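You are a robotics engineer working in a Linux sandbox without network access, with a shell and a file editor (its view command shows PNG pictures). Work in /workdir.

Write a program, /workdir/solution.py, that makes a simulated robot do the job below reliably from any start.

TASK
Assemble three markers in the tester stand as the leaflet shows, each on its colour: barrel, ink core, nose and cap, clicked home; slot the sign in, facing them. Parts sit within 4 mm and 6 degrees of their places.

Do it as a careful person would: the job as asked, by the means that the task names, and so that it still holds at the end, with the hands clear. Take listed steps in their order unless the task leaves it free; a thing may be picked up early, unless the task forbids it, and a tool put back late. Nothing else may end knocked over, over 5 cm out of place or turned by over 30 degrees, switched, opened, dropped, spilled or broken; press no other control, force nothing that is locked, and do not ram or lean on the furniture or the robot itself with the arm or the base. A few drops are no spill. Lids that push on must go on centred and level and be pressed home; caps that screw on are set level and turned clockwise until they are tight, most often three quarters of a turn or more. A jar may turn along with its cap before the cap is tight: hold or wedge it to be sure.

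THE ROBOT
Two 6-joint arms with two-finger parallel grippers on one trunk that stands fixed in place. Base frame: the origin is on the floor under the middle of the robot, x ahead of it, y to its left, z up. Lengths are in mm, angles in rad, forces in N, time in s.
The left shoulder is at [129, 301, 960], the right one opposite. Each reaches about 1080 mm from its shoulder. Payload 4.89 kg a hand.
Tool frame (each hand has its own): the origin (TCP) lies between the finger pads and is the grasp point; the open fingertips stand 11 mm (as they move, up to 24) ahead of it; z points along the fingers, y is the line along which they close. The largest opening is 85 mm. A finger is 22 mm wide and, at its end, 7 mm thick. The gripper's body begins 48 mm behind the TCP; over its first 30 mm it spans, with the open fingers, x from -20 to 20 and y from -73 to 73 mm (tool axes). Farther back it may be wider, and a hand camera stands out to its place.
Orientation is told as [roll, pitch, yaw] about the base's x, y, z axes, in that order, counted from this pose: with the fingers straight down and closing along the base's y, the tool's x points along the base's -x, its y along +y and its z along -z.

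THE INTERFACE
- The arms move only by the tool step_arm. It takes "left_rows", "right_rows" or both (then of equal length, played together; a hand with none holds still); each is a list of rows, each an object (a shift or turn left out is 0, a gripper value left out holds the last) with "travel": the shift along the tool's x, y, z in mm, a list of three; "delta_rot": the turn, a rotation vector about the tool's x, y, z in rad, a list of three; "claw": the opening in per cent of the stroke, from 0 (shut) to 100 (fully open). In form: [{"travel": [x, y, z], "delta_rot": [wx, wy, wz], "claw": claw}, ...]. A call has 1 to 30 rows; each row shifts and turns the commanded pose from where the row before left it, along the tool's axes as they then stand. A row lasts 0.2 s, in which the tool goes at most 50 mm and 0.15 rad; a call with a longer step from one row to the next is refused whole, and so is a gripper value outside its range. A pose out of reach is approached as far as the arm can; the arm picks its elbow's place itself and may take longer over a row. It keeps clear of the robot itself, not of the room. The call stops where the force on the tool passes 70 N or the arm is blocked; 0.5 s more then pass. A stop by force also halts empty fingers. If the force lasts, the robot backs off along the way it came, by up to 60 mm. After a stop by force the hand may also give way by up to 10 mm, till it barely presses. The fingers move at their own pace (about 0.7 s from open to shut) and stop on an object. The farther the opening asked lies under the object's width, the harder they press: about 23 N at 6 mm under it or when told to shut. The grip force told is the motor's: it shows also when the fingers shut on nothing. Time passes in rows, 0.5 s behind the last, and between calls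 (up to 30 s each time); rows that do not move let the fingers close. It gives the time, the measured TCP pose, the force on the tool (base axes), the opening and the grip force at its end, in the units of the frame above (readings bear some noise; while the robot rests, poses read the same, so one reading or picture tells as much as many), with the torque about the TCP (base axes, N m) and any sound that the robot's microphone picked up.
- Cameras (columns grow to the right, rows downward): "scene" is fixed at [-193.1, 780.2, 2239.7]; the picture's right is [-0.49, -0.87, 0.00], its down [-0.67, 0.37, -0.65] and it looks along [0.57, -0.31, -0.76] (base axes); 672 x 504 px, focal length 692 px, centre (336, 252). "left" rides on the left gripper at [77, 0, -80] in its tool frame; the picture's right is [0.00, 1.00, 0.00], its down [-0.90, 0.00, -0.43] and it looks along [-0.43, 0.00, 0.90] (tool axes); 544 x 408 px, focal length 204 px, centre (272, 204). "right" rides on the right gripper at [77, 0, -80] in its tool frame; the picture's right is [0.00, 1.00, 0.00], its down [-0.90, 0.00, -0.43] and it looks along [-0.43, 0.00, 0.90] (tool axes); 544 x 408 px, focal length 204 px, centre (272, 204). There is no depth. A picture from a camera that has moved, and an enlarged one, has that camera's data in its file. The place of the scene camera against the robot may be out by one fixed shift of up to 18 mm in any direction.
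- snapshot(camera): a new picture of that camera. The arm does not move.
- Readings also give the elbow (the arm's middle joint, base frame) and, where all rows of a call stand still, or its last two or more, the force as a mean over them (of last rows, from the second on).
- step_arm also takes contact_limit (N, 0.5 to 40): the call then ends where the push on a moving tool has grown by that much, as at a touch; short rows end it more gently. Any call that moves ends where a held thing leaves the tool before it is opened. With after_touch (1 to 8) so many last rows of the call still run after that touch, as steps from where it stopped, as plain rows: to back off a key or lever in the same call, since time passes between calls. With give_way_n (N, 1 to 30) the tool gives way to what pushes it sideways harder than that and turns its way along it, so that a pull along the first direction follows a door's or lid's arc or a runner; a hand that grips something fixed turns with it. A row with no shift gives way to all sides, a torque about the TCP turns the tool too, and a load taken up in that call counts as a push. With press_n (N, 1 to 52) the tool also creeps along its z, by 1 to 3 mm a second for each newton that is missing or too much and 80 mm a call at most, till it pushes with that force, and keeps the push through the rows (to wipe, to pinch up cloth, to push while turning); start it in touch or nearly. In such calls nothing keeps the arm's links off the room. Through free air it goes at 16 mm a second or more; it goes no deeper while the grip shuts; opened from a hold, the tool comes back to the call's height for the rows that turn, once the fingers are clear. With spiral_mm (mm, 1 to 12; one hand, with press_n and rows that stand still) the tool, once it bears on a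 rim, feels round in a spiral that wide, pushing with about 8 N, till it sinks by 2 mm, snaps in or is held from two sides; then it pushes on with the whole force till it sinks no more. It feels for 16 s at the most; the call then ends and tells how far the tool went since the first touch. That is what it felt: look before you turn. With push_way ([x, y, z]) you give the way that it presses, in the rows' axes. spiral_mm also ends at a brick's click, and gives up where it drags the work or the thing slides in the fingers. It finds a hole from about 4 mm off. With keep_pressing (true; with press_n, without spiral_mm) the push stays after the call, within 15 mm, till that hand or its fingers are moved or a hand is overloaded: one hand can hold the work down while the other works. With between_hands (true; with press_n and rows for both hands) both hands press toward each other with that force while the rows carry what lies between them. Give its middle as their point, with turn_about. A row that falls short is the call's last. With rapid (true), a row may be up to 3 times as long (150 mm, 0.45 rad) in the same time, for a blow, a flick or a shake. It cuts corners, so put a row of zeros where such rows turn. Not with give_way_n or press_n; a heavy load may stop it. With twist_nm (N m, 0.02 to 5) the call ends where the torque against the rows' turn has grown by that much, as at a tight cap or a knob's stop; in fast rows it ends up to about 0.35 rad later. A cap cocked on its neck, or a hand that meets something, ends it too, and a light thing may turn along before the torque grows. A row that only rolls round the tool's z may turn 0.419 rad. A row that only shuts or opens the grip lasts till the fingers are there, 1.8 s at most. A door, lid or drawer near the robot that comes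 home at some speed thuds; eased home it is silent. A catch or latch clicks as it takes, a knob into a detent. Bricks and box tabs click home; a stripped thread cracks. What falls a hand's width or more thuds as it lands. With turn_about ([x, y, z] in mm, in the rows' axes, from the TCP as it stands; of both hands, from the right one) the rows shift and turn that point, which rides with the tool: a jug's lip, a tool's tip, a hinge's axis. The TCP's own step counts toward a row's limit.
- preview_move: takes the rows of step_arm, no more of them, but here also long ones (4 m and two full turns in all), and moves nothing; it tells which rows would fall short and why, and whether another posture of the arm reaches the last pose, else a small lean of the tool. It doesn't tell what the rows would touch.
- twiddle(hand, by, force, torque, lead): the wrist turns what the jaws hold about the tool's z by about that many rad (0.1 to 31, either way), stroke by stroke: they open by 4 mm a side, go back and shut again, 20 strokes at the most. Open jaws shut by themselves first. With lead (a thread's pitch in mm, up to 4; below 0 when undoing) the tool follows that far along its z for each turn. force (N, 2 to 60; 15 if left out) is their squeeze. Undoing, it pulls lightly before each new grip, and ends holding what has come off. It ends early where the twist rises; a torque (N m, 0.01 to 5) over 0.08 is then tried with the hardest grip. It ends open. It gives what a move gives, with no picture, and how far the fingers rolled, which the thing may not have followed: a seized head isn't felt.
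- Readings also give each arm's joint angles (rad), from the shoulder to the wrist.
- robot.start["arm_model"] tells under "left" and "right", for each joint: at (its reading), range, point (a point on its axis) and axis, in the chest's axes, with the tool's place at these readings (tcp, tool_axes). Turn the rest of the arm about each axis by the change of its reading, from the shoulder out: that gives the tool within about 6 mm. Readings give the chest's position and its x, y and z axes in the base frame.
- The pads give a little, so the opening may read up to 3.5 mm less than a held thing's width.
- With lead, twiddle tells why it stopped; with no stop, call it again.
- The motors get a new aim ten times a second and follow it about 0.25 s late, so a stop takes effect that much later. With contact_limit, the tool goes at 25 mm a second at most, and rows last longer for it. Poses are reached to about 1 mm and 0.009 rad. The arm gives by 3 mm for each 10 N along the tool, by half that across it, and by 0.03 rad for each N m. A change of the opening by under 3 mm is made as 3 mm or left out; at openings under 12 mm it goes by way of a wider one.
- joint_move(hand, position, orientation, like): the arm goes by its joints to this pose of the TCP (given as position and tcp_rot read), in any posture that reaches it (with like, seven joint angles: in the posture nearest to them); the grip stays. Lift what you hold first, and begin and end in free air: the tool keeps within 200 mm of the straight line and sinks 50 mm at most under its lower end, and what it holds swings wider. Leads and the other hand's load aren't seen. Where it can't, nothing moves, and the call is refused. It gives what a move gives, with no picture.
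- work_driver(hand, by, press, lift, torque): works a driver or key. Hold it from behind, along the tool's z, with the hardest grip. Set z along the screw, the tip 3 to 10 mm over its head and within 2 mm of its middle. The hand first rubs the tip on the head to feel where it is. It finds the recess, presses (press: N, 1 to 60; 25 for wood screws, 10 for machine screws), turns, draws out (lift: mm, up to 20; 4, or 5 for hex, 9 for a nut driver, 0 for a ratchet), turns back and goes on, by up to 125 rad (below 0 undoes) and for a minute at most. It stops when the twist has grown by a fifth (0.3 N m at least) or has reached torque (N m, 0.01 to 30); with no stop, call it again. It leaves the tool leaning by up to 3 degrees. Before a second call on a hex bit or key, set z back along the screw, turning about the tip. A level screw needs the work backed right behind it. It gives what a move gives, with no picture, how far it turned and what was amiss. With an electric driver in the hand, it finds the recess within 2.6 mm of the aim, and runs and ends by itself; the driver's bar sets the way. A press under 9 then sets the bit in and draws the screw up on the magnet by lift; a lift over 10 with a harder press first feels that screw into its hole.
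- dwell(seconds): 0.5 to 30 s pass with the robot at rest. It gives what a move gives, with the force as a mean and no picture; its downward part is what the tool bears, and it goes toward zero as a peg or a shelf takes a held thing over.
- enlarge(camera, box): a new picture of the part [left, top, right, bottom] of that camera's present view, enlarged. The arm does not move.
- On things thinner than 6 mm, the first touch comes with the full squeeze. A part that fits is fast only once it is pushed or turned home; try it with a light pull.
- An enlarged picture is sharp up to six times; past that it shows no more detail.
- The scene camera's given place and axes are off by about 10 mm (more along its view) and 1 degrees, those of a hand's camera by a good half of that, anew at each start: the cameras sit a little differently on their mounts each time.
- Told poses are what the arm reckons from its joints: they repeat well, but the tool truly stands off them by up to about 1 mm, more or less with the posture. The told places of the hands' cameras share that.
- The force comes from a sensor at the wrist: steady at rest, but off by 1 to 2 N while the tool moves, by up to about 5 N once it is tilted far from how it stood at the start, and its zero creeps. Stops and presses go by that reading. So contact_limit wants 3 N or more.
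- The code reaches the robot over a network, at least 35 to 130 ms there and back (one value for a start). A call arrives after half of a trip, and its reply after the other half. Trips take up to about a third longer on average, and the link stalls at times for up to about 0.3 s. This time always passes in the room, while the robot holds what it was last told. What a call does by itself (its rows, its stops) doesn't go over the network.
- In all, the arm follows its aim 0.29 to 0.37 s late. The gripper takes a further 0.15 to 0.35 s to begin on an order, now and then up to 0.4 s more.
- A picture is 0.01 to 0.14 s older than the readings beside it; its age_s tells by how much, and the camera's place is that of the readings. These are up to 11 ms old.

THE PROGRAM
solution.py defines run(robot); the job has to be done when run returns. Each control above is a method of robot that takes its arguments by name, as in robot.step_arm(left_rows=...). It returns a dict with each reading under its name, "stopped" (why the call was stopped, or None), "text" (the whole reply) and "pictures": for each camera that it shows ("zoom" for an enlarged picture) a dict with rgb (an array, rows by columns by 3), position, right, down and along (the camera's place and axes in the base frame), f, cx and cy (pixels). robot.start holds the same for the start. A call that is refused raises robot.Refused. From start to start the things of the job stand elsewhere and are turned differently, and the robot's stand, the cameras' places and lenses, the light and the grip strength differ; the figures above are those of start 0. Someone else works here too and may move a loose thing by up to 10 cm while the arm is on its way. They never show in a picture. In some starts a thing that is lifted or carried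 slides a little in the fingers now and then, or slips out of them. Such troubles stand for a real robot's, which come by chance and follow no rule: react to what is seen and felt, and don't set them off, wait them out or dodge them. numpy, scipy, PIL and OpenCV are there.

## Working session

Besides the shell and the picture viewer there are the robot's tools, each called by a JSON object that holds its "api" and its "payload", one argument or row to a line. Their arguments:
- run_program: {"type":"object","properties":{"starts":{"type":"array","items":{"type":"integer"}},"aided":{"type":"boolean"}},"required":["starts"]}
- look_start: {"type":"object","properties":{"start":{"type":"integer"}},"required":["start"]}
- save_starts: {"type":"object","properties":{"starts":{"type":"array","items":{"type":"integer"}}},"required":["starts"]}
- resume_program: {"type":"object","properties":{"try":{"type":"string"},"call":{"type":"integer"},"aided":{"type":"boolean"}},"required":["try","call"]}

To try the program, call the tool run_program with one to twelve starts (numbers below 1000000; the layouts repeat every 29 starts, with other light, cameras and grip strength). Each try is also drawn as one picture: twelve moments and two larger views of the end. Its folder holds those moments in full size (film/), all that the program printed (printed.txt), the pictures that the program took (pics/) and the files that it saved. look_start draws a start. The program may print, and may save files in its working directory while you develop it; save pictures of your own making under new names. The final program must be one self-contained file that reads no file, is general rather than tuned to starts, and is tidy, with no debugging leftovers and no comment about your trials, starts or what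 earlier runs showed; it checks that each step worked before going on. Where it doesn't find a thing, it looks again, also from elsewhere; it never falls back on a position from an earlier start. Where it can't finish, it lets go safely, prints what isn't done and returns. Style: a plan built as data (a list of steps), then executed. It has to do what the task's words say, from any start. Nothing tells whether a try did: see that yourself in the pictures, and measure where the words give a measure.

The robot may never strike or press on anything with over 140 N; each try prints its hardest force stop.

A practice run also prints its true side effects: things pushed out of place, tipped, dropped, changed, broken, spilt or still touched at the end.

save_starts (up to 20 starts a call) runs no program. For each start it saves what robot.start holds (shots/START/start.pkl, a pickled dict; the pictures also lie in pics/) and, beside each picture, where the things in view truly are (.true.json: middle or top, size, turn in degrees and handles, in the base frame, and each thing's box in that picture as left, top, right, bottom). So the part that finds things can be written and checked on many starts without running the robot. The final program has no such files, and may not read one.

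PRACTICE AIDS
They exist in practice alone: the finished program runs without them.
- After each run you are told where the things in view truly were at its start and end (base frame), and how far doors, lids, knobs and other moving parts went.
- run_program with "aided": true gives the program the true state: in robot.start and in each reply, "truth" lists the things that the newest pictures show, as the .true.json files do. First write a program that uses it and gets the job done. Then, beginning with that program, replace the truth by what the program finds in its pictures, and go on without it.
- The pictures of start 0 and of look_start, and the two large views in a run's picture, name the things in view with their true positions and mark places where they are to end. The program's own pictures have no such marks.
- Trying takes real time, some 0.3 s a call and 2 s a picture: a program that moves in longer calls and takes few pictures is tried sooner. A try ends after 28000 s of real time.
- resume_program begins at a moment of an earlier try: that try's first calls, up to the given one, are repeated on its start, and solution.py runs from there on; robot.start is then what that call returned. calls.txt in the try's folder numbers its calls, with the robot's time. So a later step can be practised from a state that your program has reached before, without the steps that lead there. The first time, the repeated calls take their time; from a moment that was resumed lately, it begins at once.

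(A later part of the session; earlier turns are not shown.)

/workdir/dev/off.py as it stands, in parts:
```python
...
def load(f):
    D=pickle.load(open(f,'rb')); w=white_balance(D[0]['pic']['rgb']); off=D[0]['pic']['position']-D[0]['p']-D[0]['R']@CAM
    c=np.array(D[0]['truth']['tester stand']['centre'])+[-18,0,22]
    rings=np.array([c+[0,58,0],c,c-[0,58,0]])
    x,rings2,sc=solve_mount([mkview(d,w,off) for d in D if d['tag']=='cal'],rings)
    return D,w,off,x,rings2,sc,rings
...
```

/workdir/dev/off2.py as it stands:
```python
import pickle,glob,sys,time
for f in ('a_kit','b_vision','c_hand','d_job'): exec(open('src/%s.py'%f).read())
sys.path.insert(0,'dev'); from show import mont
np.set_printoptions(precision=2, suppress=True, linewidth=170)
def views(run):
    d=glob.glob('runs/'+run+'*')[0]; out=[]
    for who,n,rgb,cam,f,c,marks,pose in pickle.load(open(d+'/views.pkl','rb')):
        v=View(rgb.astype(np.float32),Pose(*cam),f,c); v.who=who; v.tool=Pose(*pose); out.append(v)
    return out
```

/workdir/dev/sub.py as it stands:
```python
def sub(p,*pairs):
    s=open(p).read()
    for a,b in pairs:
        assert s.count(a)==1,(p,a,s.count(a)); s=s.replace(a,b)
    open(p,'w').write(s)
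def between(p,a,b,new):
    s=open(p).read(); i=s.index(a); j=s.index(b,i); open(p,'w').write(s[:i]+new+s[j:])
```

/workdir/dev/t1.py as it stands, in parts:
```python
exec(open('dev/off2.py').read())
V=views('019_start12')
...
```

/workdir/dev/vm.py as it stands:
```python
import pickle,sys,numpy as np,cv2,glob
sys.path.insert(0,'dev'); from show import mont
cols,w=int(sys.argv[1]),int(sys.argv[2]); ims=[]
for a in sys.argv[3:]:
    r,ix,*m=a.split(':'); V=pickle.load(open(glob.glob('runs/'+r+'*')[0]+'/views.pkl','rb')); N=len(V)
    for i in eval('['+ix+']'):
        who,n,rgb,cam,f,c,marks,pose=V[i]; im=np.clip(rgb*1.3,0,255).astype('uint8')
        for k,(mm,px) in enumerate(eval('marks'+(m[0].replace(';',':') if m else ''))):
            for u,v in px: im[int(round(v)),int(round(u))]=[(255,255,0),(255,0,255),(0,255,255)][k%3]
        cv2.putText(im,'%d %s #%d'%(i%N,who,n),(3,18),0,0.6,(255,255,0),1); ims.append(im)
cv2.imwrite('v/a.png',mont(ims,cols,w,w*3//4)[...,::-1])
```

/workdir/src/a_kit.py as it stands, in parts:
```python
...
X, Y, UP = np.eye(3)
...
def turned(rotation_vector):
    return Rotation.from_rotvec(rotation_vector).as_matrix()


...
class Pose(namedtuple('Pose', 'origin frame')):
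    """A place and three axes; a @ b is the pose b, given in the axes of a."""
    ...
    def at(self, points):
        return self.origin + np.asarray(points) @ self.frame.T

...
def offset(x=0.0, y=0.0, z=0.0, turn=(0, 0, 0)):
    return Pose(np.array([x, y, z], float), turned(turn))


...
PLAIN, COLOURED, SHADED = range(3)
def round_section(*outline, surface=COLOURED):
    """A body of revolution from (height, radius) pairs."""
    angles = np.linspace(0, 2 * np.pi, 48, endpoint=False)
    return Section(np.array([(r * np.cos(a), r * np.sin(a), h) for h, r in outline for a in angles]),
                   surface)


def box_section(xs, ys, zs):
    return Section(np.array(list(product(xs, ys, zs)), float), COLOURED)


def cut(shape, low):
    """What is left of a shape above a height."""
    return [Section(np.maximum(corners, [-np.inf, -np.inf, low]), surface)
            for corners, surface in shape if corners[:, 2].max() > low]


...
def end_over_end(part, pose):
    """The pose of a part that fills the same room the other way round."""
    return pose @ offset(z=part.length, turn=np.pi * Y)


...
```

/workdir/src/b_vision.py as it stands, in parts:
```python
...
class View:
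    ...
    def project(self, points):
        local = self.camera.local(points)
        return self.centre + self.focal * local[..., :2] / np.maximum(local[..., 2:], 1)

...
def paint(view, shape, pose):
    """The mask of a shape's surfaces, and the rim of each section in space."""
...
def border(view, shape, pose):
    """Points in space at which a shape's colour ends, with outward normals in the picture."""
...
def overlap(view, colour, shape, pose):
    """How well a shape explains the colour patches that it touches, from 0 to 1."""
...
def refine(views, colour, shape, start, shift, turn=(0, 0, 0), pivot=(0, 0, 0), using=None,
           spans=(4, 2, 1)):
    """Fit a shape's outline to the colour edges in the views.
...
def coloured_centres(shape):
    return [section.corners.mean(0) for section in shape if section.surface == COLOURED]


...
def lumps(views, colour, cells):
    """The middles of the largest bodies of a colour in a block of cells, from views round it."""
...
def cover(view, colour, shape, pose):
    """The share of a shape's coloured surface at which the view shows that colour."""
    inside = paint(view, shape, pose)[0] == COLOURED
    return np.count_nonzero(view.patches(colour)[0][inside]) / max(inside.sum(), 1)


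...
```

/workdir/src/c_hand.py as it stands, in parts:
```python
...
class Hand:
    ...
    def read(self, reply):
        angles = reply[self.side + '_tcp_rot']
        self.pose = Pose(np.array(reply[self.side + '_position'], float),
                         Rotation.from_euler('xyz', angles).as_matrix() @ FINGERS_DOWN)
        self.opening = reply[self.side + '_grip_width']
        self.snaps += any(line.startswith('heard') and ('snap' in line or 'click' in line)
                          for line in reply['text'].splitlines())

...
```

```bash
cd /workdir; for r in 019_start15 019_start21 019_start12; do awk '/=== FIT .* cap/{f=1} f&&/look .*(measure_loose|lies_as)/{printf "%s:%s ",$4,substr($5,1,2)} END{print ""}' runs/$r/log.txt; done; grep -h "TRUTH blue jumbo" runs/019_start15/log.txt | tail -12;  grep -h "TRUTH blue jumbo" runs/019_start21/log.txt | tail -3
```

```text
125:me 126:me 127:li 134:me 135:me 136:li 138:me 139:me 140:li 142:me 143:me 144:li 
135:me 136:me 137:li 144:me 145:me 146:li 153:me 154:me 155:li 157:me 158:me 159:li 
116:me 117:me 119:me 120:me 126:me 127:me 128:li 
 711.1 #462       TRUTH blue jumbo cap [858.0, 149.0, 795.0] 0 -90.0
 712.8 #463       TRUTH blue jumbo cap [730.0, 320.0, 970.0] 90 180.0
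 720.6 #465       TRUTH blue jumbo cap [728.0, 290.0, 780.0] 89 -180.0
 723.7 #466       TRUTH blue jumbo cap [729.0, 290.0, 765.0] 89 -180.0
 725.7 #467       TRUTH blue jumbo cap [729.0, 290.0, 760.0] 90 -180.0
 751.9 #482       TRUTH blue jumbo cap [729.0, 290.0, 785.0] 90 -180.0
 753.6 #483       TRUTH blue jumbo cap [745.0, 299.0, 851.0] 1 -75.0
 758.8 #484       TRUTH blue jumbo cap [781.0, 242.0, 941.0] 1 -75.0
 761.3 #485       TRUTH blue jumbo cap [853.0, 241.0, 942.0] 0 -75.0
 763.4 #488       TRUTH blue jumbo cap [843.0, 242.0, 909.0] 0 -75.0
 770.2 #493       TRUTH blue jumbo cap [843.0, 242.0, 877.0] 1 -75.0
 775.9 #495       TRUTH blue jumbo cap [845.0, 242.0, 876.0] 0 -75.0
1053.4 #651       TRUTH blue jumbo cap [895.0, 192.0, 909.0] 1 -51.0
1056.5 #653       TRUTH blue jumbo cap [895.0, 191.0, 877.0] 1 -51.0
1059.7 #654       TRUTH blue jumbo cap [896.0, 191.0, 875.0] 0 -51.0
```

```bash
cd /workdir; python dev/vm.py 6 272 "019_start15:125,126,127,138,139,140,142,143,144:[;0]" "019_start21:135,136,137,153,154,155,157,158,159:[;0]"
```

```text
(no output)
```

View /workdir/v/a.png

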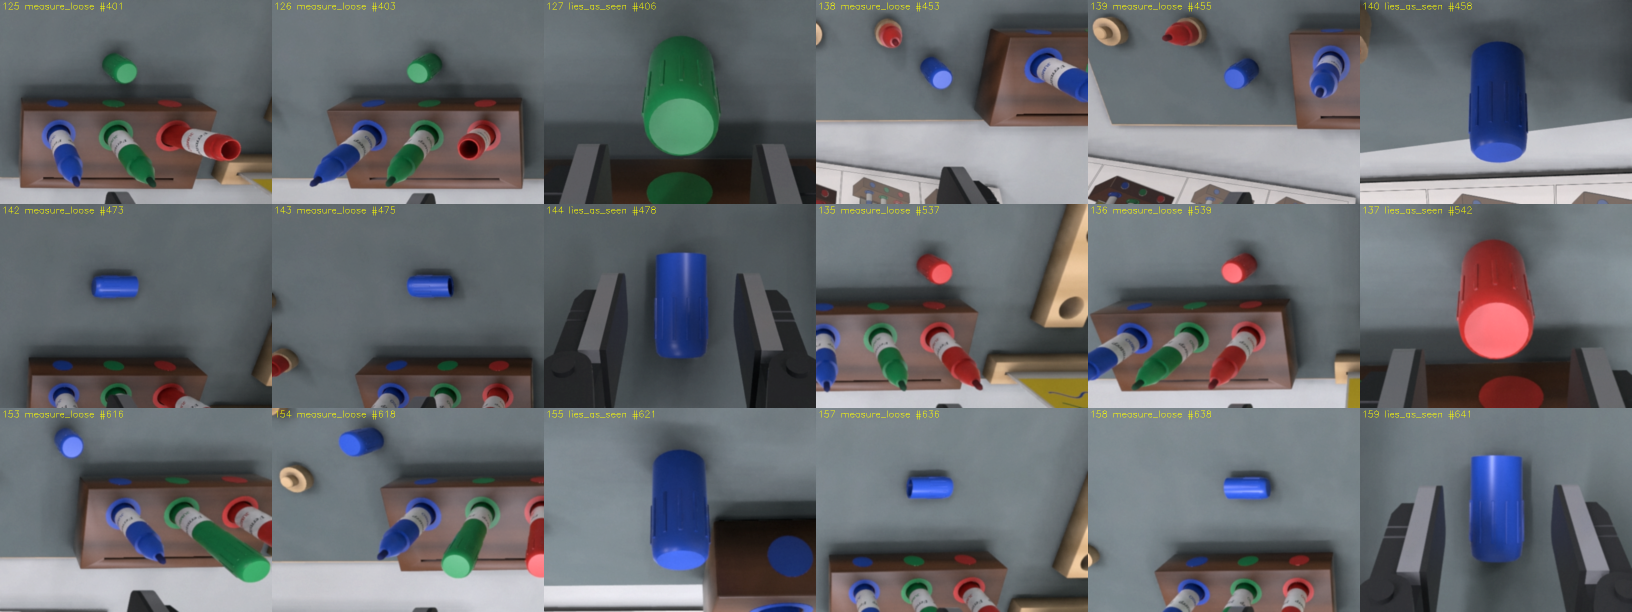

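```bash
cd /workdir; awk '{n=substr($2,2)+0} n>=308&&n<=346' runs/019_start21/log.txt | grep -v "look \|lies_as" | cut -c1-200 | head -60
```

```text
 512.5 #311    feel True err [ 1.16  0.31 -0.73] F [ 0.6 -0.1  0.6] w 33.2
 515.2 #313    settle err [ 0.36 -0.49  0.27] deg [ 0.07  0.01 -0.08] stretch 681
 516.7 #314    grip 0 w 21.1 f 41.5
 516.7 #314    close_on True
 516.7 #315       TRUTH red marker nose [827.0, 224.0, 796.0] 1 -90.0
 518.4 #316       TRUTH red marker nose [779.0, 250.0, 860.0] 1 -90.0
 520.9 #317       TRUTH red marker nose [829.0, 309.0, 917.0] 0 -90.0
 523.2 #318       TRUTH red marker nose [901.0, 308.0, 918.0] 0 -90.0
 525.3 #319     refine measure_hold red d [ 0.4  -0.13 -2.1 ] deg [0.03 0.44 0.  ] share 0.88 at [901.57 307.51 893.35]
 525.3 #320     refine measure_place red d [-0.43  0.14 -0.  ] deg [ 0.  0. -0.] share 1.00 at [893.3  308.3  792.63]
 525.3 #320     refine measure_place red d [-0.46 -0.01 -0.13] deg [-0.16 -0.78  0.  ] share 0.85 at [892.85 308.29 792.5 ]
 525.3 #321       TRUTH red marker nose [891.0, 309.0, 888.0] 1 -90.0
 527.2 #321    settle err [0.5  0.19 0.56] deg [-0.29  0.18 -0.17] stretch 746
 527.2 #322       TRUTH red marker nose [892.0, 308.0, 871.0] 1 -90.0
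 529.6 #322    feel False err [ 0.8  -0.3   7.52] F [0.4 0.1 1.1] w 21.1
 531.1 #323    press 8 z 873.6 F [ 0.8 -0.4  7.5] snaps 0
 532.3 #324    feel False err [-0.4  -0.4   6.72] F [0.4 0.2 0.3] w 21.1
 532.3 #324    lower_in nose False foot 53.2
 532.3 #325       TRUTH red marker nose [891.0, 308.0, 920.0] 3 -90.0
 533.8 #326       TRUTH red marker nose [899.0, 309.0, 920.0] 3 -90.0
 535.1 #327     refine measure_hold red d [ 1.12  0.23 -1.3 ] deg [-0.03 -1.06 -0.  ] share 0.87 at [901.95 309.09 893.57]
 535.1 #328     refine measure_place red d [ 0.29 -0.21 -0.  ] deg [0. 0. 0.] share 0.99 at [893.59 308.09 792.63]
 535.1 #328     refine measure_place red d [-0.34  0.48  0.06] deg [0.25 0.16 0.  ] share 0.86 at [893.25 308.57 792.7 ]
 535.1 #329       TRUTH red marker nose [892.0, 308.0, 890.0] 2 -90.0
 541.0 #332    settle err [-0.32  0.36 -0.36] deg [-0.11  0.13  0.21] stretch 752
 541.0 #333       TRUTH red marker nose [891.0, 308.0, 874.0] 2 -90.0
 543.1 #333    feel False err [ 0.2 -1.   8.4] F [0.3 0.  1.8] w 21.1
 544.6 #334    press 8 z 875.7 F [0.9 0.2 7.4] snaps 0
 545.8 #335    feel False err [0. 0. 8.] F [ 0.5 -0.2  2. ] w 21.1
 545.8 #335    lower_in nose False foot 54.5
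 545.8 #336       TRUTH red marker nose [890.0, 309.0, 921.0] 5 -90.0
 547.3 #337       TRUTH red marker nose [898.0, 308.0, 921.0] 4 -90.0
 548.6 #338     refine measure_hold red d [ 0.82 -0.09 -0.85] deg [-0.01 -1.63  0.  ] share 0.92 at [901.69 307.64 894.57]
 548.6 #339     refine measure_place red d [ 0.18 -0.11 -0.  ] deg [ 0. -0. -0.] share 0.99 at [893.77 307.98 792.63]
 548.6 #339     refine measure_place red d [-0.49  0.44  0.02] deg [ 0.32 -0.05  0.  ] share 0.87 at [893.27 308.42 792.66]
 548.6 #340       TRUTH red marker nose [891.0, 308.0, 890.0] 4 -90.0
 550.5 #340    settle err [0.29 0.37 0.28] deg [-0.   -0.25 -0.32] stretch 761
 550.5 #341       TRUTH red marker nose [891.0, 308.0, 866.0] 4 -90.0
 553.0 #341    feel True err [ 0.1  -0.3   0.31] F [ 0.5 -0.2  0.5] w 21.1
 553.0 #341    lower_in nose True foot 46.8
 553.0 #342       TRUTH red ink core [895.0, 308.0, 814.0] 0 -90.0
 553.0 #342       TRUTH red marker nose [894.0, 308.0, 862.0] 0 -90.0
 555.8 #342    TEXT ['heard: snap']
 555.8 #342    press 22 z 864.6 F [-0.2  0.5 22.4] snaps 1
 558.2 #343    grip 41 w 41.2 f 0.0
```

```bash
cd /workdir; awk '{n=substr($2,2)+0} n>=396&&n<=456' runs/019_start21/log.txt | grep -v "lies_as\|measure_place\|settle" | cut -c1-170 | head -60
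```

```text
 649.9 #396       TRUTH green marker nose [828.0, 250.0, 919.0] 4 -153.0
 651.8 #397       TRUTH green marker nose [901.0, 249.0, 918.0] 4 -153.0
 653.9 #398    look 101 measure_hold
 653.9 #398     refine measure_hold green d [-0.01 -0.39 -1.23] deg [ 0.   -0.41  0.  ] share 0.89 at [901.57 248.92 894.41]
 653.9 #400       TRUTH green marker nose [895.0, 251.0, 886.0] 3 -154.0
 657.1 #402       TRUTH green marker nose [895.0, 251.0, 871.0] 3 -153.0
 659.2 #402    feel False err [-0.1   0.3   9.11] F [-0.3  0.6  2.3] w 21.1
 660.7 #403    press 8 z 865.9 F [-1.1  0.7  8.8] snaps 1
 662.0 #404    feel False err [-0.1  -0.4   8.59] F [-0.2  0.9  2.9] w 21.1
 662.0 #404    lower_in nose False foot 55.1
 662.0 #405       TRUTH green marker nose [895.0, 251.0, 919.0] 0 -154.0
 663.5 #406       TRUTH green marker nose [904.0, 251.0, 919.0] 1 -154.0
 664.8 #407    look 103 measure_hold
 664.8 #407     refine measure_hold green d [2.41 0.14 0.67] deg [ 0.02  0.06 -0.  ] share 0.87 at [904.85 250.64 896.17]
 664.8 #409       TRUTH green marker nose [893.0, 251.0, 886.0] 0 -154.0
 666.6 #410       TRUTH green marker nose [893.0, 250.0, 871.0] 0 -154.0
 668.9 #410    feel False err [ 0.   -0.4   9.14] F [-0.1  1.1  2.8] w 21.1
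 670.4 #411    press 8 z 864.9 F [0.2 0.8 9.3] snaps 1
 671.6 #412    feel False err [0.2  0.   8.31] F [-0.1  0.8  2.7] w 21.1
 671.6 #412    lower_in nose False foot 54.8
 671.6 #413       TRUTH green marker nose [893.0, 250.0, 918.0] 2 -154.0
 673.1 #414       TRUTH green marker nose [899.0, 250.0, 919.0] 2 -154.0
 674.4 #415    look 105 measure_hold
 674.4 #415     refine measure_hold green d [-0.81  0.02 -0.06] deg [-0.01 -0.52 -0.  ] share 0.81 at [900.44 250.03 895.71]
 674.4 #417       TRUTH green marker nose [895.0, 251.0, 886.0] 2 -154.0
 676.3 #418       TRUTH green marker nose [895.0, 251.0, 871.0] 2 -154.0
 678.5 #418    feel False err [ 0.4  -0.1   9.14] F [-0.2  0.9  2.3] w 21.1
 680.0 #419    press 8 z 865.3 F [-0.7  0.8  8.6] snaps 1
 681.2 #420    feel False err [-0.1   0.5   8.74] F [0.1 0.9 2.7] w 21.1
 681.2 #420    lower_in nose False foot 55.2
 681.2 #421       TRUTH green marker nose [896.0, 251.0, 918.0] 0 -154.0
 682.8 #422       TRUTH green marker nose [901.0, 251.0, 918.0] 0 -154.0
 684.1 #423    look 107 measure_hold
 684.1 #423     refine measure_hold green d [1.35 0.13 0.36] deg [ 0.   -0.14 -0.  ] share 0.82 at [902.62 250.87 895.71]
 684.1 #425       TRUTH green marker nose [892.0, 250.0, 886.0] 1 -154.0
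 685.9 #426       TRUTH green marker nose [892.0, 250.0, 871.0] 0 -154.0
 688.2 #426    feel False err [0.3 0.  9.3] F [-0.3  0.8  1.9] w 21.1
 689.7 #427    press 8 z 865.1 F [0.2 0.9 8.1] snaps 1
 690.9 #428    feel False err [0.   0.   9.24] F [0.  1.1 3. ] w 21.1
 690.9 #428    lower_in nose False foot 55.7
 690.9 #429       TRUTH green marker nose [892.0, 250.0, 917.0] 1 -154.0
 692.4 #430       TRUTH green marker nose [900.0, 250.0, 918.0] 0 -155.0
 693.7 #431    look 109 measure_hold
 693.7 #431     refine measure_hold green d [0.19 0.04 0.01] deg [ 0.02 -0.17  0.  ] share 0.80 at [902.05 250.03 895.56]
 693.7 #433       TRUTH green marker nose [893.0, 251.0, 886.0] 0 -154.0
 695.6 #434       TRUTH green marker nose [893.0, 251.0, 871.0] 0 -154.0
 697.7 #434    feel False err [0.6  0.1  9.03] F [-0.2  0.9  2.8] w 21.1
 699.2 #435    press 8 z 865.0 F [0.2 0.3 8.1] snaps 1
 700.5 #436    feel False err [ 0.4  -0.5   9.41] F [-0.5  1.4  3.5] w 21.1
 700.5 #436    lower_in nose False foot 55.8
 700.5 #437       TRUTH green marker nose [893.0, 251.0, 917.0] 0 -154.0
 702.0 #438       TRUTH green marker nose [900.0, 250.0, 919.0] 0 -154.0
 703.3 #439    look 111 measure_hold
 703.3 #439     refine measure_hold green d [0.01 0.04 0.03] deg [ 0.01 -0.22  0.  ] share 0.81 at [902.12 249.96 895.86]
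 703.3 #441       TRUTH green marker nose [892.0, 250.0, 885.0] 1 -154.0
 705.2 #442       TRUTH green marker nose [893.0, 250.0, 871.0] 1 -154.0
 707.4 #442    feel False err [ 0.3  -0.1   9.46] F [-0.2  1.3  1.9] w 21.1
 708.9 #443    press 8 z 865.2 F [0.1 1.3 8.4] snaps 1
 710.1 #444    feel False err [-0.2   0.    9.14] F [-0.6  1.   3.4] w 21.1
 710.1 #444    lower_in nose False foot 55.6
```

```bash
cd /workdir; grep "look \|search_loose" runs/019_start15/log.txt | sed -n 11,20p | cut -c1-200; python dev/vm.py 2 544 "019_start15:12,13,14,15"
```

```text
  37.8 #25    look 10 take
  52.1 #33    look 11 measure_hold
  52.1 #34    look 12 measure_place
  58.5 #39    look 13 excess
  62.1 #42    look 14 overview
  64.0 #44    look 15 measure_loose
  66.5 #46    look 16 measure_loose
  66.5 #46     search_loose near [824. 358. 759.] 1.0s [('0.40', [-0.32, 0.39, 0.86]), ('0.37', [-0.31, 0.39, 0.87]), ('0.35', [-0.3, -0.39, 0.87]), ('0.34', [0.27, 0.45, -0.85])]
  70.0 #48    look 17 measure_loose
  72.5 #50    look 18 measure_loose
```

View /workdir/v/a.png

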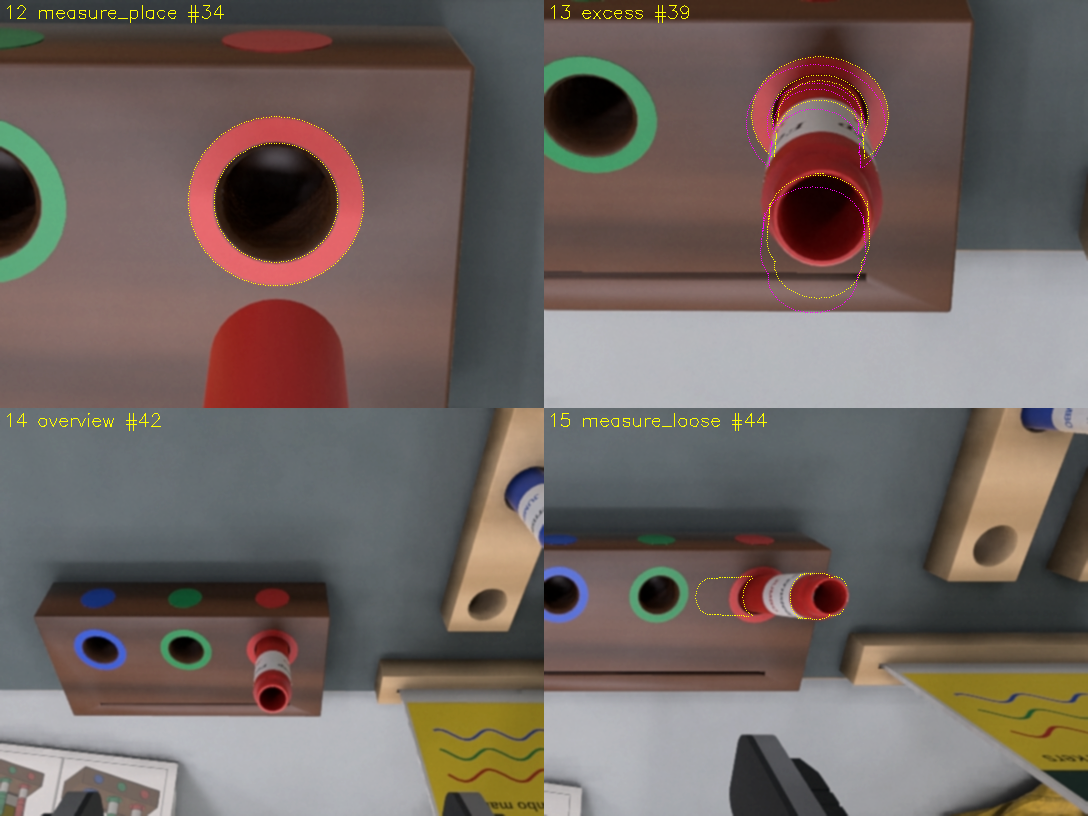

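```bash
cd /workdir; for d in runs/015_start1[1678] runs/015_start2[012]; do echo $d; grep "hover_sign\|measure_sign\|lower_sign" $d/log.txt | grep -v look | cut -c12-150; done; awk '{n=substr($2,2)+0} n>=430&&n<=447' runs/019_start15/log.txt | grep "TRUTH\|TEXT\|look" | cut -c1-140
```

```text
runs/015_start11
     refine measure_sign yellow d [ 0.16 -0.36 -0.83] deg [0.04 0.08 0.09] share 1.00 at [901.7  647.28 753.06]
     refine hover_sign black d [-0.04 -0.07 -0.  ] deg [-0.  0.  0.] share 1.00 at [895.66 420.96 793.88]
     refine hover_sign white d [0.22 0.   0.  ] deg [ 0. -0.  0.] share 0.99 at [887.78 417.51 805.92]
     refine hover_sign white d [-0.   -0.67 -0.  ] deg [0. 0. 0.] share 1.00 at [887.78 416.83 805.92]
    lower_sign True foot -31.0
runs/015_start16
     refine measure_sign yellow d [ 0.27  0.15 -0.85] deg [0.13 0.   0.15] share 0.99 at [902.11 598.09 752.92]
     refine hover_sign black d [ 0.72 -0.17  0.  ] deg [-0. -0. -0.] share 1.00 at [896.67 370.93 793.76]
     refine hover_sign white d [-0.15  0.    0.  ] deg [-0. -0. -0.] share 0.96 at [887.81 367.78 805.9 ]
     refine hover_sign white d [ 0.   -0.87 -0.  ] deg [0. 0. 0.] share 1.00 at [887.8  366.91 805.9 ]
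    lower_sign True foot -31.0
runs/015_start17
     refine measure_sign yellow d [ 0.73  0.13 -0.55] deg [ 0.05 -0.25 -0.08] share 0.78 at [903.82 598.23 752.84]
     refine hover_sign black d [ 0.19  0.65 -0.  ] deg [0. 0. 0.] share 1.00 at [896.94 372.07 793.33]
     refine hover_sign white d [ 0.07  0.   -0.  ] deg [-0.  0.  0.] share 1.00 at [888.31 368.28 805.67]
     refine hover_sign white d [-0.   -0.27 -0.  ] deg [ 0. -0. -0.] share 1.00 at [888.31 368.01 805.67]
    lower_sign True foot -30.4
runs/015_start18
     refine measure_sign yellow d [ 0.79  0.45 -0.63] deg [-0.03  0.04  0.02] share 0.84 at [901.45 598.05 752.42]
     refine hover_sign black d [ 0.23  0.13 -0.  ] deg [-0.  0.  0.] share 1.00 at [895.15 371.7  792.98]
     refine hover_sign white d [-0.29  0.    0.  ] deg [-0. -0.  0.] share 1.00 at [886.38 367.63 804.97]
     refine hover_sign white d [-0.   -0.57 -0.  ] deg [ 0. -0. -0.] share 1.00 at [886.38 367.06 804.98]
    lower_sign True foot -30.4
runs/015_start20
     refine measure_sign yellow d [ 0.06  0.2  -0.83] deg [0.07 0.16 0.13] share 1.00 at [901.85 597.44 752.45]
     refine hover_sign black d [ 0.01  0.23 -0.  ] deg [-0.  0.  0.] share 1.00 at [895.84 370.99 793.27]
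     refine hover_sign white d [-0.09  0.    0.  ] deg [-0. -0. -0.] share 1.00 at [887.11 366.1  805.59]
     refine hover_sign white d [ 0.   -0.51  0.  ] deg [-0.  0.  0.] share 1.00 at [887.11 365.6  805.59]
    lower_sign True foot -30.7
runs/015_start21
     refine measure_sign yellow d [ 0.17  0.01 -0.74] deg [0.07 0.04 0.16] share 1.00 at [952.02 547.33 752.02]
     refine hover_sign black d [ 0.63  0.28 -0.  ] deg [ 0.  0. -0.] share 1.00 at [945.95 320.66 792.77]
     refine hover_sign white d [ 0.07  0.   -0.  ] deg [ 0. -0.  0.] share 0.99 at [936.61 316.87 804.87]
     refine hover_sign white d [-0.  -0.6  0. ] deg [0. 0. 0.] share 1.00 at [936.61 316.27 804.87]
    lower_sign True foot -31.0
runs/015_start22
     refine measure_sign yellow d [ 0.69  0.56 -1.35] deg [0.1  0.12 0.07] share 1.00 at [901.76 597.54 752.54]
     refine hover_sign black d [ 0.48  0.26 -0.  ] deg [ 0.  0. -0.] share 1.00 at [896.17 370.99 793.87]
     refine hover_sign white d [ 0.02  0.   -0.  ] deg [-0.  0.  0.] share 0.97 at [887.21 367.84 806.  ]
     refine hover_sign white d [-0.   -0.75 -0.  ] deg [ 0. -0. -0.] share 1.00 at [887.21 367.09 806.  ]
    lower_sign True foot -31.5
 669.8 #435       TRUTH blue jumbo cap [745.0, 20.0, 805.0] 0 -90.0
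 671.4 #436       TRUTH blue jumbo cap [768.0, 129.0, 770.0] 0 -90.0
 680.5 #440    look 133 overview
 682.6 #442    look 134 measure_loose
 685.1 #444    look 135 measure_loose
 688.1 #446       TRUTH blue jumbo cap [858.0, 150.0, 770.0] 0 -90.0
 690.3 #447    look 136 lies_as_seen
```

```bash
cd /workdir; grep -h "settle" runs/015_start*/log.txt | awk '{print $NF}' | sort -n | tail -3; for d in runs/015_start*; do grep "settle" $d/log.txt | tail -2 | awk '{printf "%s ",$NF}'; grep "^.*mount" $d/log.txt | grep -o "stand \[[^]]*\]"; done; n=$(grep "look .* hover_sign" runs/015_start16/log.txt | awk '{print $4}' | head -1); python dev/vm.py 3 544 "015_start16:$n-2,$n-1,$n"
```

```text
799
799
799
758 751 stand [843.89 350.4  793.88]
729 718 stand [844.1  299.78 793.54]
747 752 stand [844.38 300.28 793.76]
746 752 stand [844.92 300.89 793.33]
746 751 stand [843.36 300.92 792.98]
799 799 stand [893.68 249.88 793.01]
747 751 stand [843.83 300.33 793.27]
792 799 stand [893.75 250.14 792.77]
748 752 stand [844.09 300.12 793.87]
626 673 stand [893.95 300.49 793.36]
```

View /workdir/v/a.png

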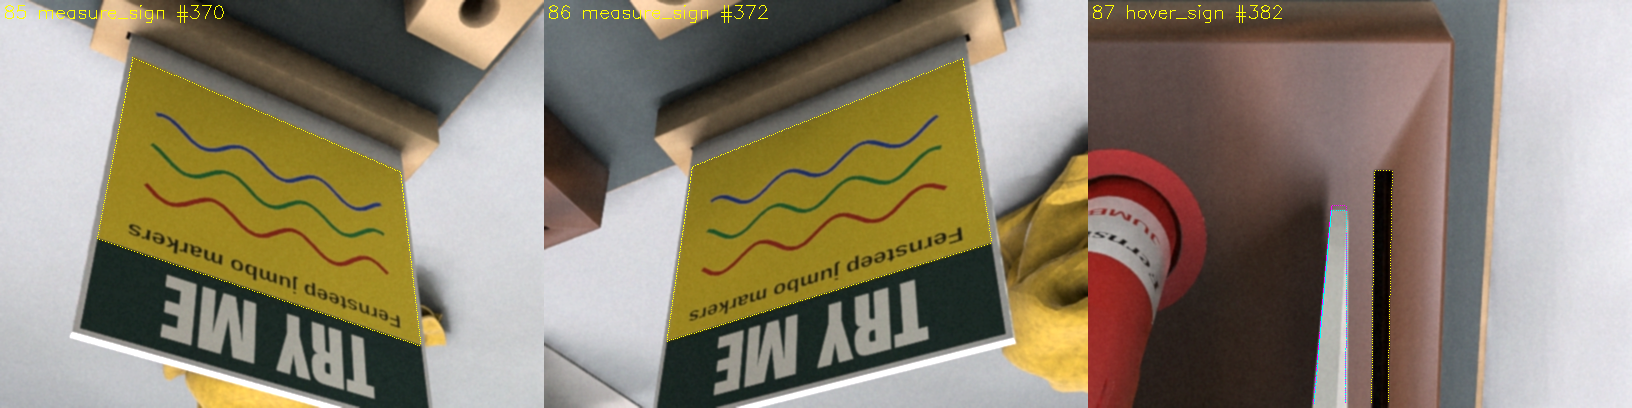

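```bash
cd /workdir; cp -r src src_v2; cat > dev/e1.py <<'E'
exec(open('dev/sub.py').read())
K,V,H,J=('src/%s.py'%n for n in('a_kit','b_vision','c_hand','d_job'))
between(K,"# From the part's foot:","def end_over_end",'''# From the part's foot:  hidden, what its rack covers; tips, where the fingertips end on it;
#                        ledge, where fingertips can push on it.
# From the stand:        row, where it is kept; stored, the height of its foot there;
#                        entry, where the foot meets its place; seat, where the foot ends.
# click is the push that snaps it home.
Part = namedtuple('Part', 'name shape length width hidden tips row stored entry seat click ledge',
                  defaults=(0, 0))

BARREL = Part('barrel',
              [round_section((0, 8.9), (1.6, 10.45), (39.4, 10.45)),
               round_section((39.4, 10.47), (69.6, 10.47), surface=PLAIN),
               round_section((69.6, 10.45), (77.5, 10.45)),
               round_section((77.5, 8.55), (84.7, 8.55), (86, 7.25)),
               round_section((86, 6.5), surface=SHADED)],
              length=86, width=21, hidden=19, tips=58, row=200, stored=-39.6, entry=0, seat=-30)
CORE = Part('ink core',
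            [round_section((0, 4.55), (1.55, 6.1), (92.45, 6.1), (94, 4.55))],
            length=94, width=12.4, hidden=19, tips=76, row=280, stored=-40.2, entry=56, seat=-26)
NOSE = Part('nose',
            [round_section((0, 10.45), (14, 10.45)),
             round_section((14, 8.15), (24, 8.15), (34, 4.2)),
             round_section((34, 2.45), (41, 2.45), (43.7, 1))],
            length=44, width=21, hidden=0, tips=3, row=-200, stored=-32.6, entry=68, seat=48,
            click=22, ledge=14)
CAP = Part('cap',
           [round_section((0, 10.85), (36, 10.9), (40.5, 10.35), (42, 9.1))],
           length=42, width=22.2, hidden=0, tips=16, row=-280, stored=-32.6, entry=92, seat=62,
           click=20, ledge=42)
CAP_MOUTH = [round_section((0, 7.5), surface=SHADED)]
PARTS = (BARREL, CORE, NOSE, CAP)

# The stand's axes start in its middle ring: x towards the slot, y along the row of rings.
STAND_FRONT, STAND_HALF_LENGTH, RACK, BOARD, TABLE = 27, 95, -18.5, -44.5, -53.5
STORES = (-24, -99, -174)
RING_OUTER, RING_INNER, RING_PITCH = 17.1, 12.05, 58
RING = [round_section((0, RING_OUTER)), round_section((0.01, RING_INNER), surface=PLAIN)]
SLOT_BEHIND, SLOT_LENGTH, SLOT_WIDTH, SLOT_DEPTH = 51.6, 141, 3.5, 30
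SLOT = [box_section((-SLOT_WIDTH / 2, SLOT_WIDTH / 2), (-SLOT_LENGTH, 0), (0,))]

# What rises from the table, as (x from, x to, y from, y to, top).
BLOCKS = [
    (-199, 81, -320, 320, BOARD),
    (-STAND_FRONT, 65, -STAND_HALF_LENGTH, STAND_HALF_LENGTH, 0),
    *((-195, -3, part.row - 19, part.row + 19, RACK) for part in (BARREL, CORE)),
    *((x - 15, x + 15, part.row - 15, part.row + 15, part.stored) for x in STORES for part in (NOSE, CAP)),
    (40, 80, 142, 316, -26),    # the sign's holder
    (42, 66, 155, 300, 143),    # the sign
]

# The sign's axes start at the left end of its foot: x out of its back, z up its edge.
SIGN_WIDTH, SIGN_HEIGHT, SIGN_THICKNESS, SIGN_STORED = 140, 182, 2.8, -40.3
SIGN = [box_section((-SIGN_THICKNESS / 2, SIGN_THICKNESS / 2), (-SIGN_WIDTH, 0), (0, SIGN_HEIGHT))]
SIGN_PANEL = [box_section((-SIGN_THICKNESS / 2,), (2 - SIGN_WIDTH, -2), (35, 141))]


''')
between(V,"def search_loose","def solve_mount",'''def match_loose(views, colour, shape, guess, using=None):
    """How well a shape matches the views near a rough guess, from 0 to 1, and its pose there."""
    pose, share = refine(views, colour, shape, guess, (10, 10, 10), (0.3, 0.3, 0),
                         np.mean(coloured_centres(shape), 0), using, spans=(8, 5, 3, 2, 1))
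    return share * min(cover(view, colour, shape, pose) for view in views), pose


def search_loose(views, colour, shape, cells):
    """The (match, pose) pairs of a shape that lies anyhow within a block of cells."""
    frames = [turned(heading * UP) @ turned(tilt * Y) for tilt in np.arange(7) * np.pi / 6
              for heading in np.arange(12 if np.sin(tilt) > 0.1 else 1) * np.pi / 6]
    centres, found = coloured_centres(shape), []
    for point in lumps(views, colour, cells):
        guesses = [Pose(point - frame @ centre, frame) for frame in frames for centre in centres]
        guesses.sort(key=lambda guess: -sum(overlap(view, colour, shape, guess) for view in views))
        found += [match_loose(views, colour, shape, guess @ offset(z=along))
                  for guess, along in product(guesses[:4], (0, -10, 10))]
    return found


def mouth_light(views, shape, pose):
    """How bright a hollow shape's mouth is against its outside; 1 if the mouth does not show."""
    ratios = []
    for view in views:
        mask, light = paint(view, shape, pose)[0], view.rgb.sum(2)
        if np.count_nonzero(mask == SHADED) > 40:
            ratios.append(np.median(light[mask == SHADED]) / np.median(light[mask == COLOURED]))
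    return np.mean(ratios or [1])


''')
E
python dev/e1.py; cat > dev/t2.py <<'E'
exec(open('dev/off2.py').read())
import os
for d in sorted(glob.glob('runs/01[6-9]*')):
    if not os.path.exists(d+'/extra.pkl'): continue
    EX=pickle.load(open(d+'/extra.pkl','rb')); V=views(d[5:]); ks=sorted(EX)
    for a,b in zip(ks[::2],ks[1::2]):
        colour,name,point,truth=EX[a]
        if name!='cap': continue
        vs=[V[a],V[b]]; cells = point + np.moveaxis(np.mgrid[-90:90:3, -90:90:3, -21:130:3], 0, -1)
        r=sorted(search_loose(vs,colour,CAP.shape,cells),key=lambda i:-i[0])
        if not r or r[0][0]<0.55: continue
        m,p=r[0]; t=truth[colour+' jumbo cap']
        print(d,a,'%.2f'%m,p.frame[:,2],[ '%.2f'%mouth_light(vs,CAP.shape+CAP_MOUTH,q) for q in (p,end_over_end(CAP,p))],t['tilt'],t['yaw'],np.array(t['centre'])-p.at(21*UP))
V=views('019_start15'); vs=[V[15],V[16]]; pl=Pose(np.array([844.2,358,793.3]),np.eye(3))
for h in np.arange(6)*np.pi/3:
    m,p=match_loose(vs,'red',cut(BARREL.shape,19),pl@offset(z=-6,turn=0.3*turned(h*UP)@X),lambda p:p[:,2]>22)
    print('%.2f'%m,p.frame[:,2],p.at(43*UP))
E
python dev/t2.py
```

```text
runs/017_start14 146 0.81 [-0.91  0.41  0.01] ['1.00', '0.63'] 90 -114.0 [0.18 0.08 0.24]
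runs/017_start14 149 0.86 [-0.37 -0.2   0.91] ['1.00', '1.00'] 90 -179.0 [-90.52 -60.37  -3.74]
runs/017_start14 157 0.78 [-0.8   0.61 -0.01] ['1.18', '0.46'] 90 53.0 [ 0.   -0.38  0.96]
runs/017_start19 122 0.89 [0.01 0.01 1.  ] ['1.00', '1.87'] 0 -91.0 [ 0.21 -0.23  0.12]
runs/019_start12 116 0.76 [-0.   -0.01  1.  ] ['1.00', '2.53'] 0 -91.0 [0.31 0.22 0.06]
runs/019_start12 119 0.80 [ 0.01 -0.01  1.  ] ['1.00', '2.53'] 0 -75.0 [ 0.04 -0.81  0.45]
runs/019_start12 126 0.84 [ 0.01 -0.    1.  ] ['1.00', '2.02'] 0 -90.0 [0.57 0.2  0.33]
runs/019_start15 125 0.81 [ 0.   -0.01  1.  ] ['1.00', '2.09'] 0 -90.0 [0.45 0.6  0.66]
runs/019_start15 134 0.91 [0. 0. 1.] ['1.00', '1.91'] 0 -90.0 [ 0.09 -0.23  0.18]
runs/019_start15 138 0.94 [-0.01  0.   -1.  ] ['2.19', '1.00'] 0 -90.0 [0.26 0.33 2.83]
runs/019_start15 142 0.83 [ 0.   -1.   -0.01] ['0.19', '0.63'] 90 -180.0 [ 0.55 -0.24 -0.24]
runs/019_start21 135 0.94 [ 0.01 -0.    1.  ] ['1.00', '2.13'] 0 -89.0 [-0.12 -0.03  0.89]
runs/019_start21 144 0.86 [-0. -0.  1.] ['1.00', '2.31'] 0 -90.0 [-0.45  0.18  1.03]
runs/019_start21 153 0.96 [-0.01 -0.   -1.  ] ['1.98', '1.00'] 0 -89.0 [0.08 0.77 3.32]
runs/019_start21 157 0.84 [-0.01  1.    0.03] ['0.43', '0.52'] 90 0.0 [0.47 0.15 0.27]
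0.00 [-0.31 -0.11  0.94] [842.82 347.73 854.73]
0.03 [ 0.03 -0.14  0.99] [860.09 356.59 817.75]
0.03 [0.02 0.02 1.  ] [860.42 358.4  817.22]
0.02 [-0.12 -0.03  0.99] [843.66 372.73 856.17]
0.16 [-0.23  0.44  0.87] [831.14 357.4  825.49]
0.11 [-0.3  -0.43  0.85] [831.03 359.74 827.07]
```

```bash
cd /workdir; cat > dev/t3.py <<'E'
exec(open('dev/off2.py').read())
def draw(v,shape,p,c=(255,255,0),im=None):
    im=np.clip(v.rgb*1.3,0,255).astype('uint8') if im is None else im
    for u,w in v.project(border(v,shape,p)[0]): im[int(round(w)),int(round(u))]=c
    return im
def crop(im,v,pt,r=90):
    u,w=np.clip(v.project(pt),r,[544-r,408-r]).astype(int); return cv2.resize(im[w-r:w+r,u-r:u+r],(408,408),interpolation=cv2.INTER_CUBIC)
V=views('019_start15'); vs=[V[15],V[16]]
p=Pose(np.array([832,358,827.]),turned(-0.33*Y))@offset(z=-43)
ims=[crop(draw(v,BARREL.shape,p),v,p.at(43*UP)) for v in vs]
print(match_loose(vs,'red',BARREL.shape,p)[0],match_loose(vs,'red',cut(BARREL.shape,19),p,lambda p:p[:,2]>22))
print(refine(vs,'red',BARREL.shape,p,(3,3,3),(.1,.1,0),43*UP,spans=(3,2,1)))
V=views('017_start14'); EX=pickle.load(open('runs/017_start14/extra.pkl','rb'))
for i in (146,147,157,158):
    ims.append(crop(np.clip(V[i].rgb*1.5,0,255).astype('uint8'),V[i],np.array(EX[i][3][EX[i][0]+' jumbo cap']['centre']),50))
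cv2.imwrite('v/a.png',np.vstack([np.hstack(ims[:3]),np.hstack(ims[3:])])[...,::-1])
E
python dev/t3.py
```

```text
0.5306860845343345 (np.float64(0.672300706357215), Pose(origin=array([845.85, 357.42, 786.71]), frame=array([[ 0.94,  0.01, -0.34],
       [ 0.  ,  1.  ,  0.02],
       [ 0.34, -0.02,  0.94]])))
(Pose(origin=array([846.44, 357.76, 787.  ]), frame=array([[ 0.94,  0.  , -0.34],
       [ 0.  ,  1.  ,  0.01],
       [ 0.34, -0.01,  0.94]])), np.float64(0.6211699164345403))
```

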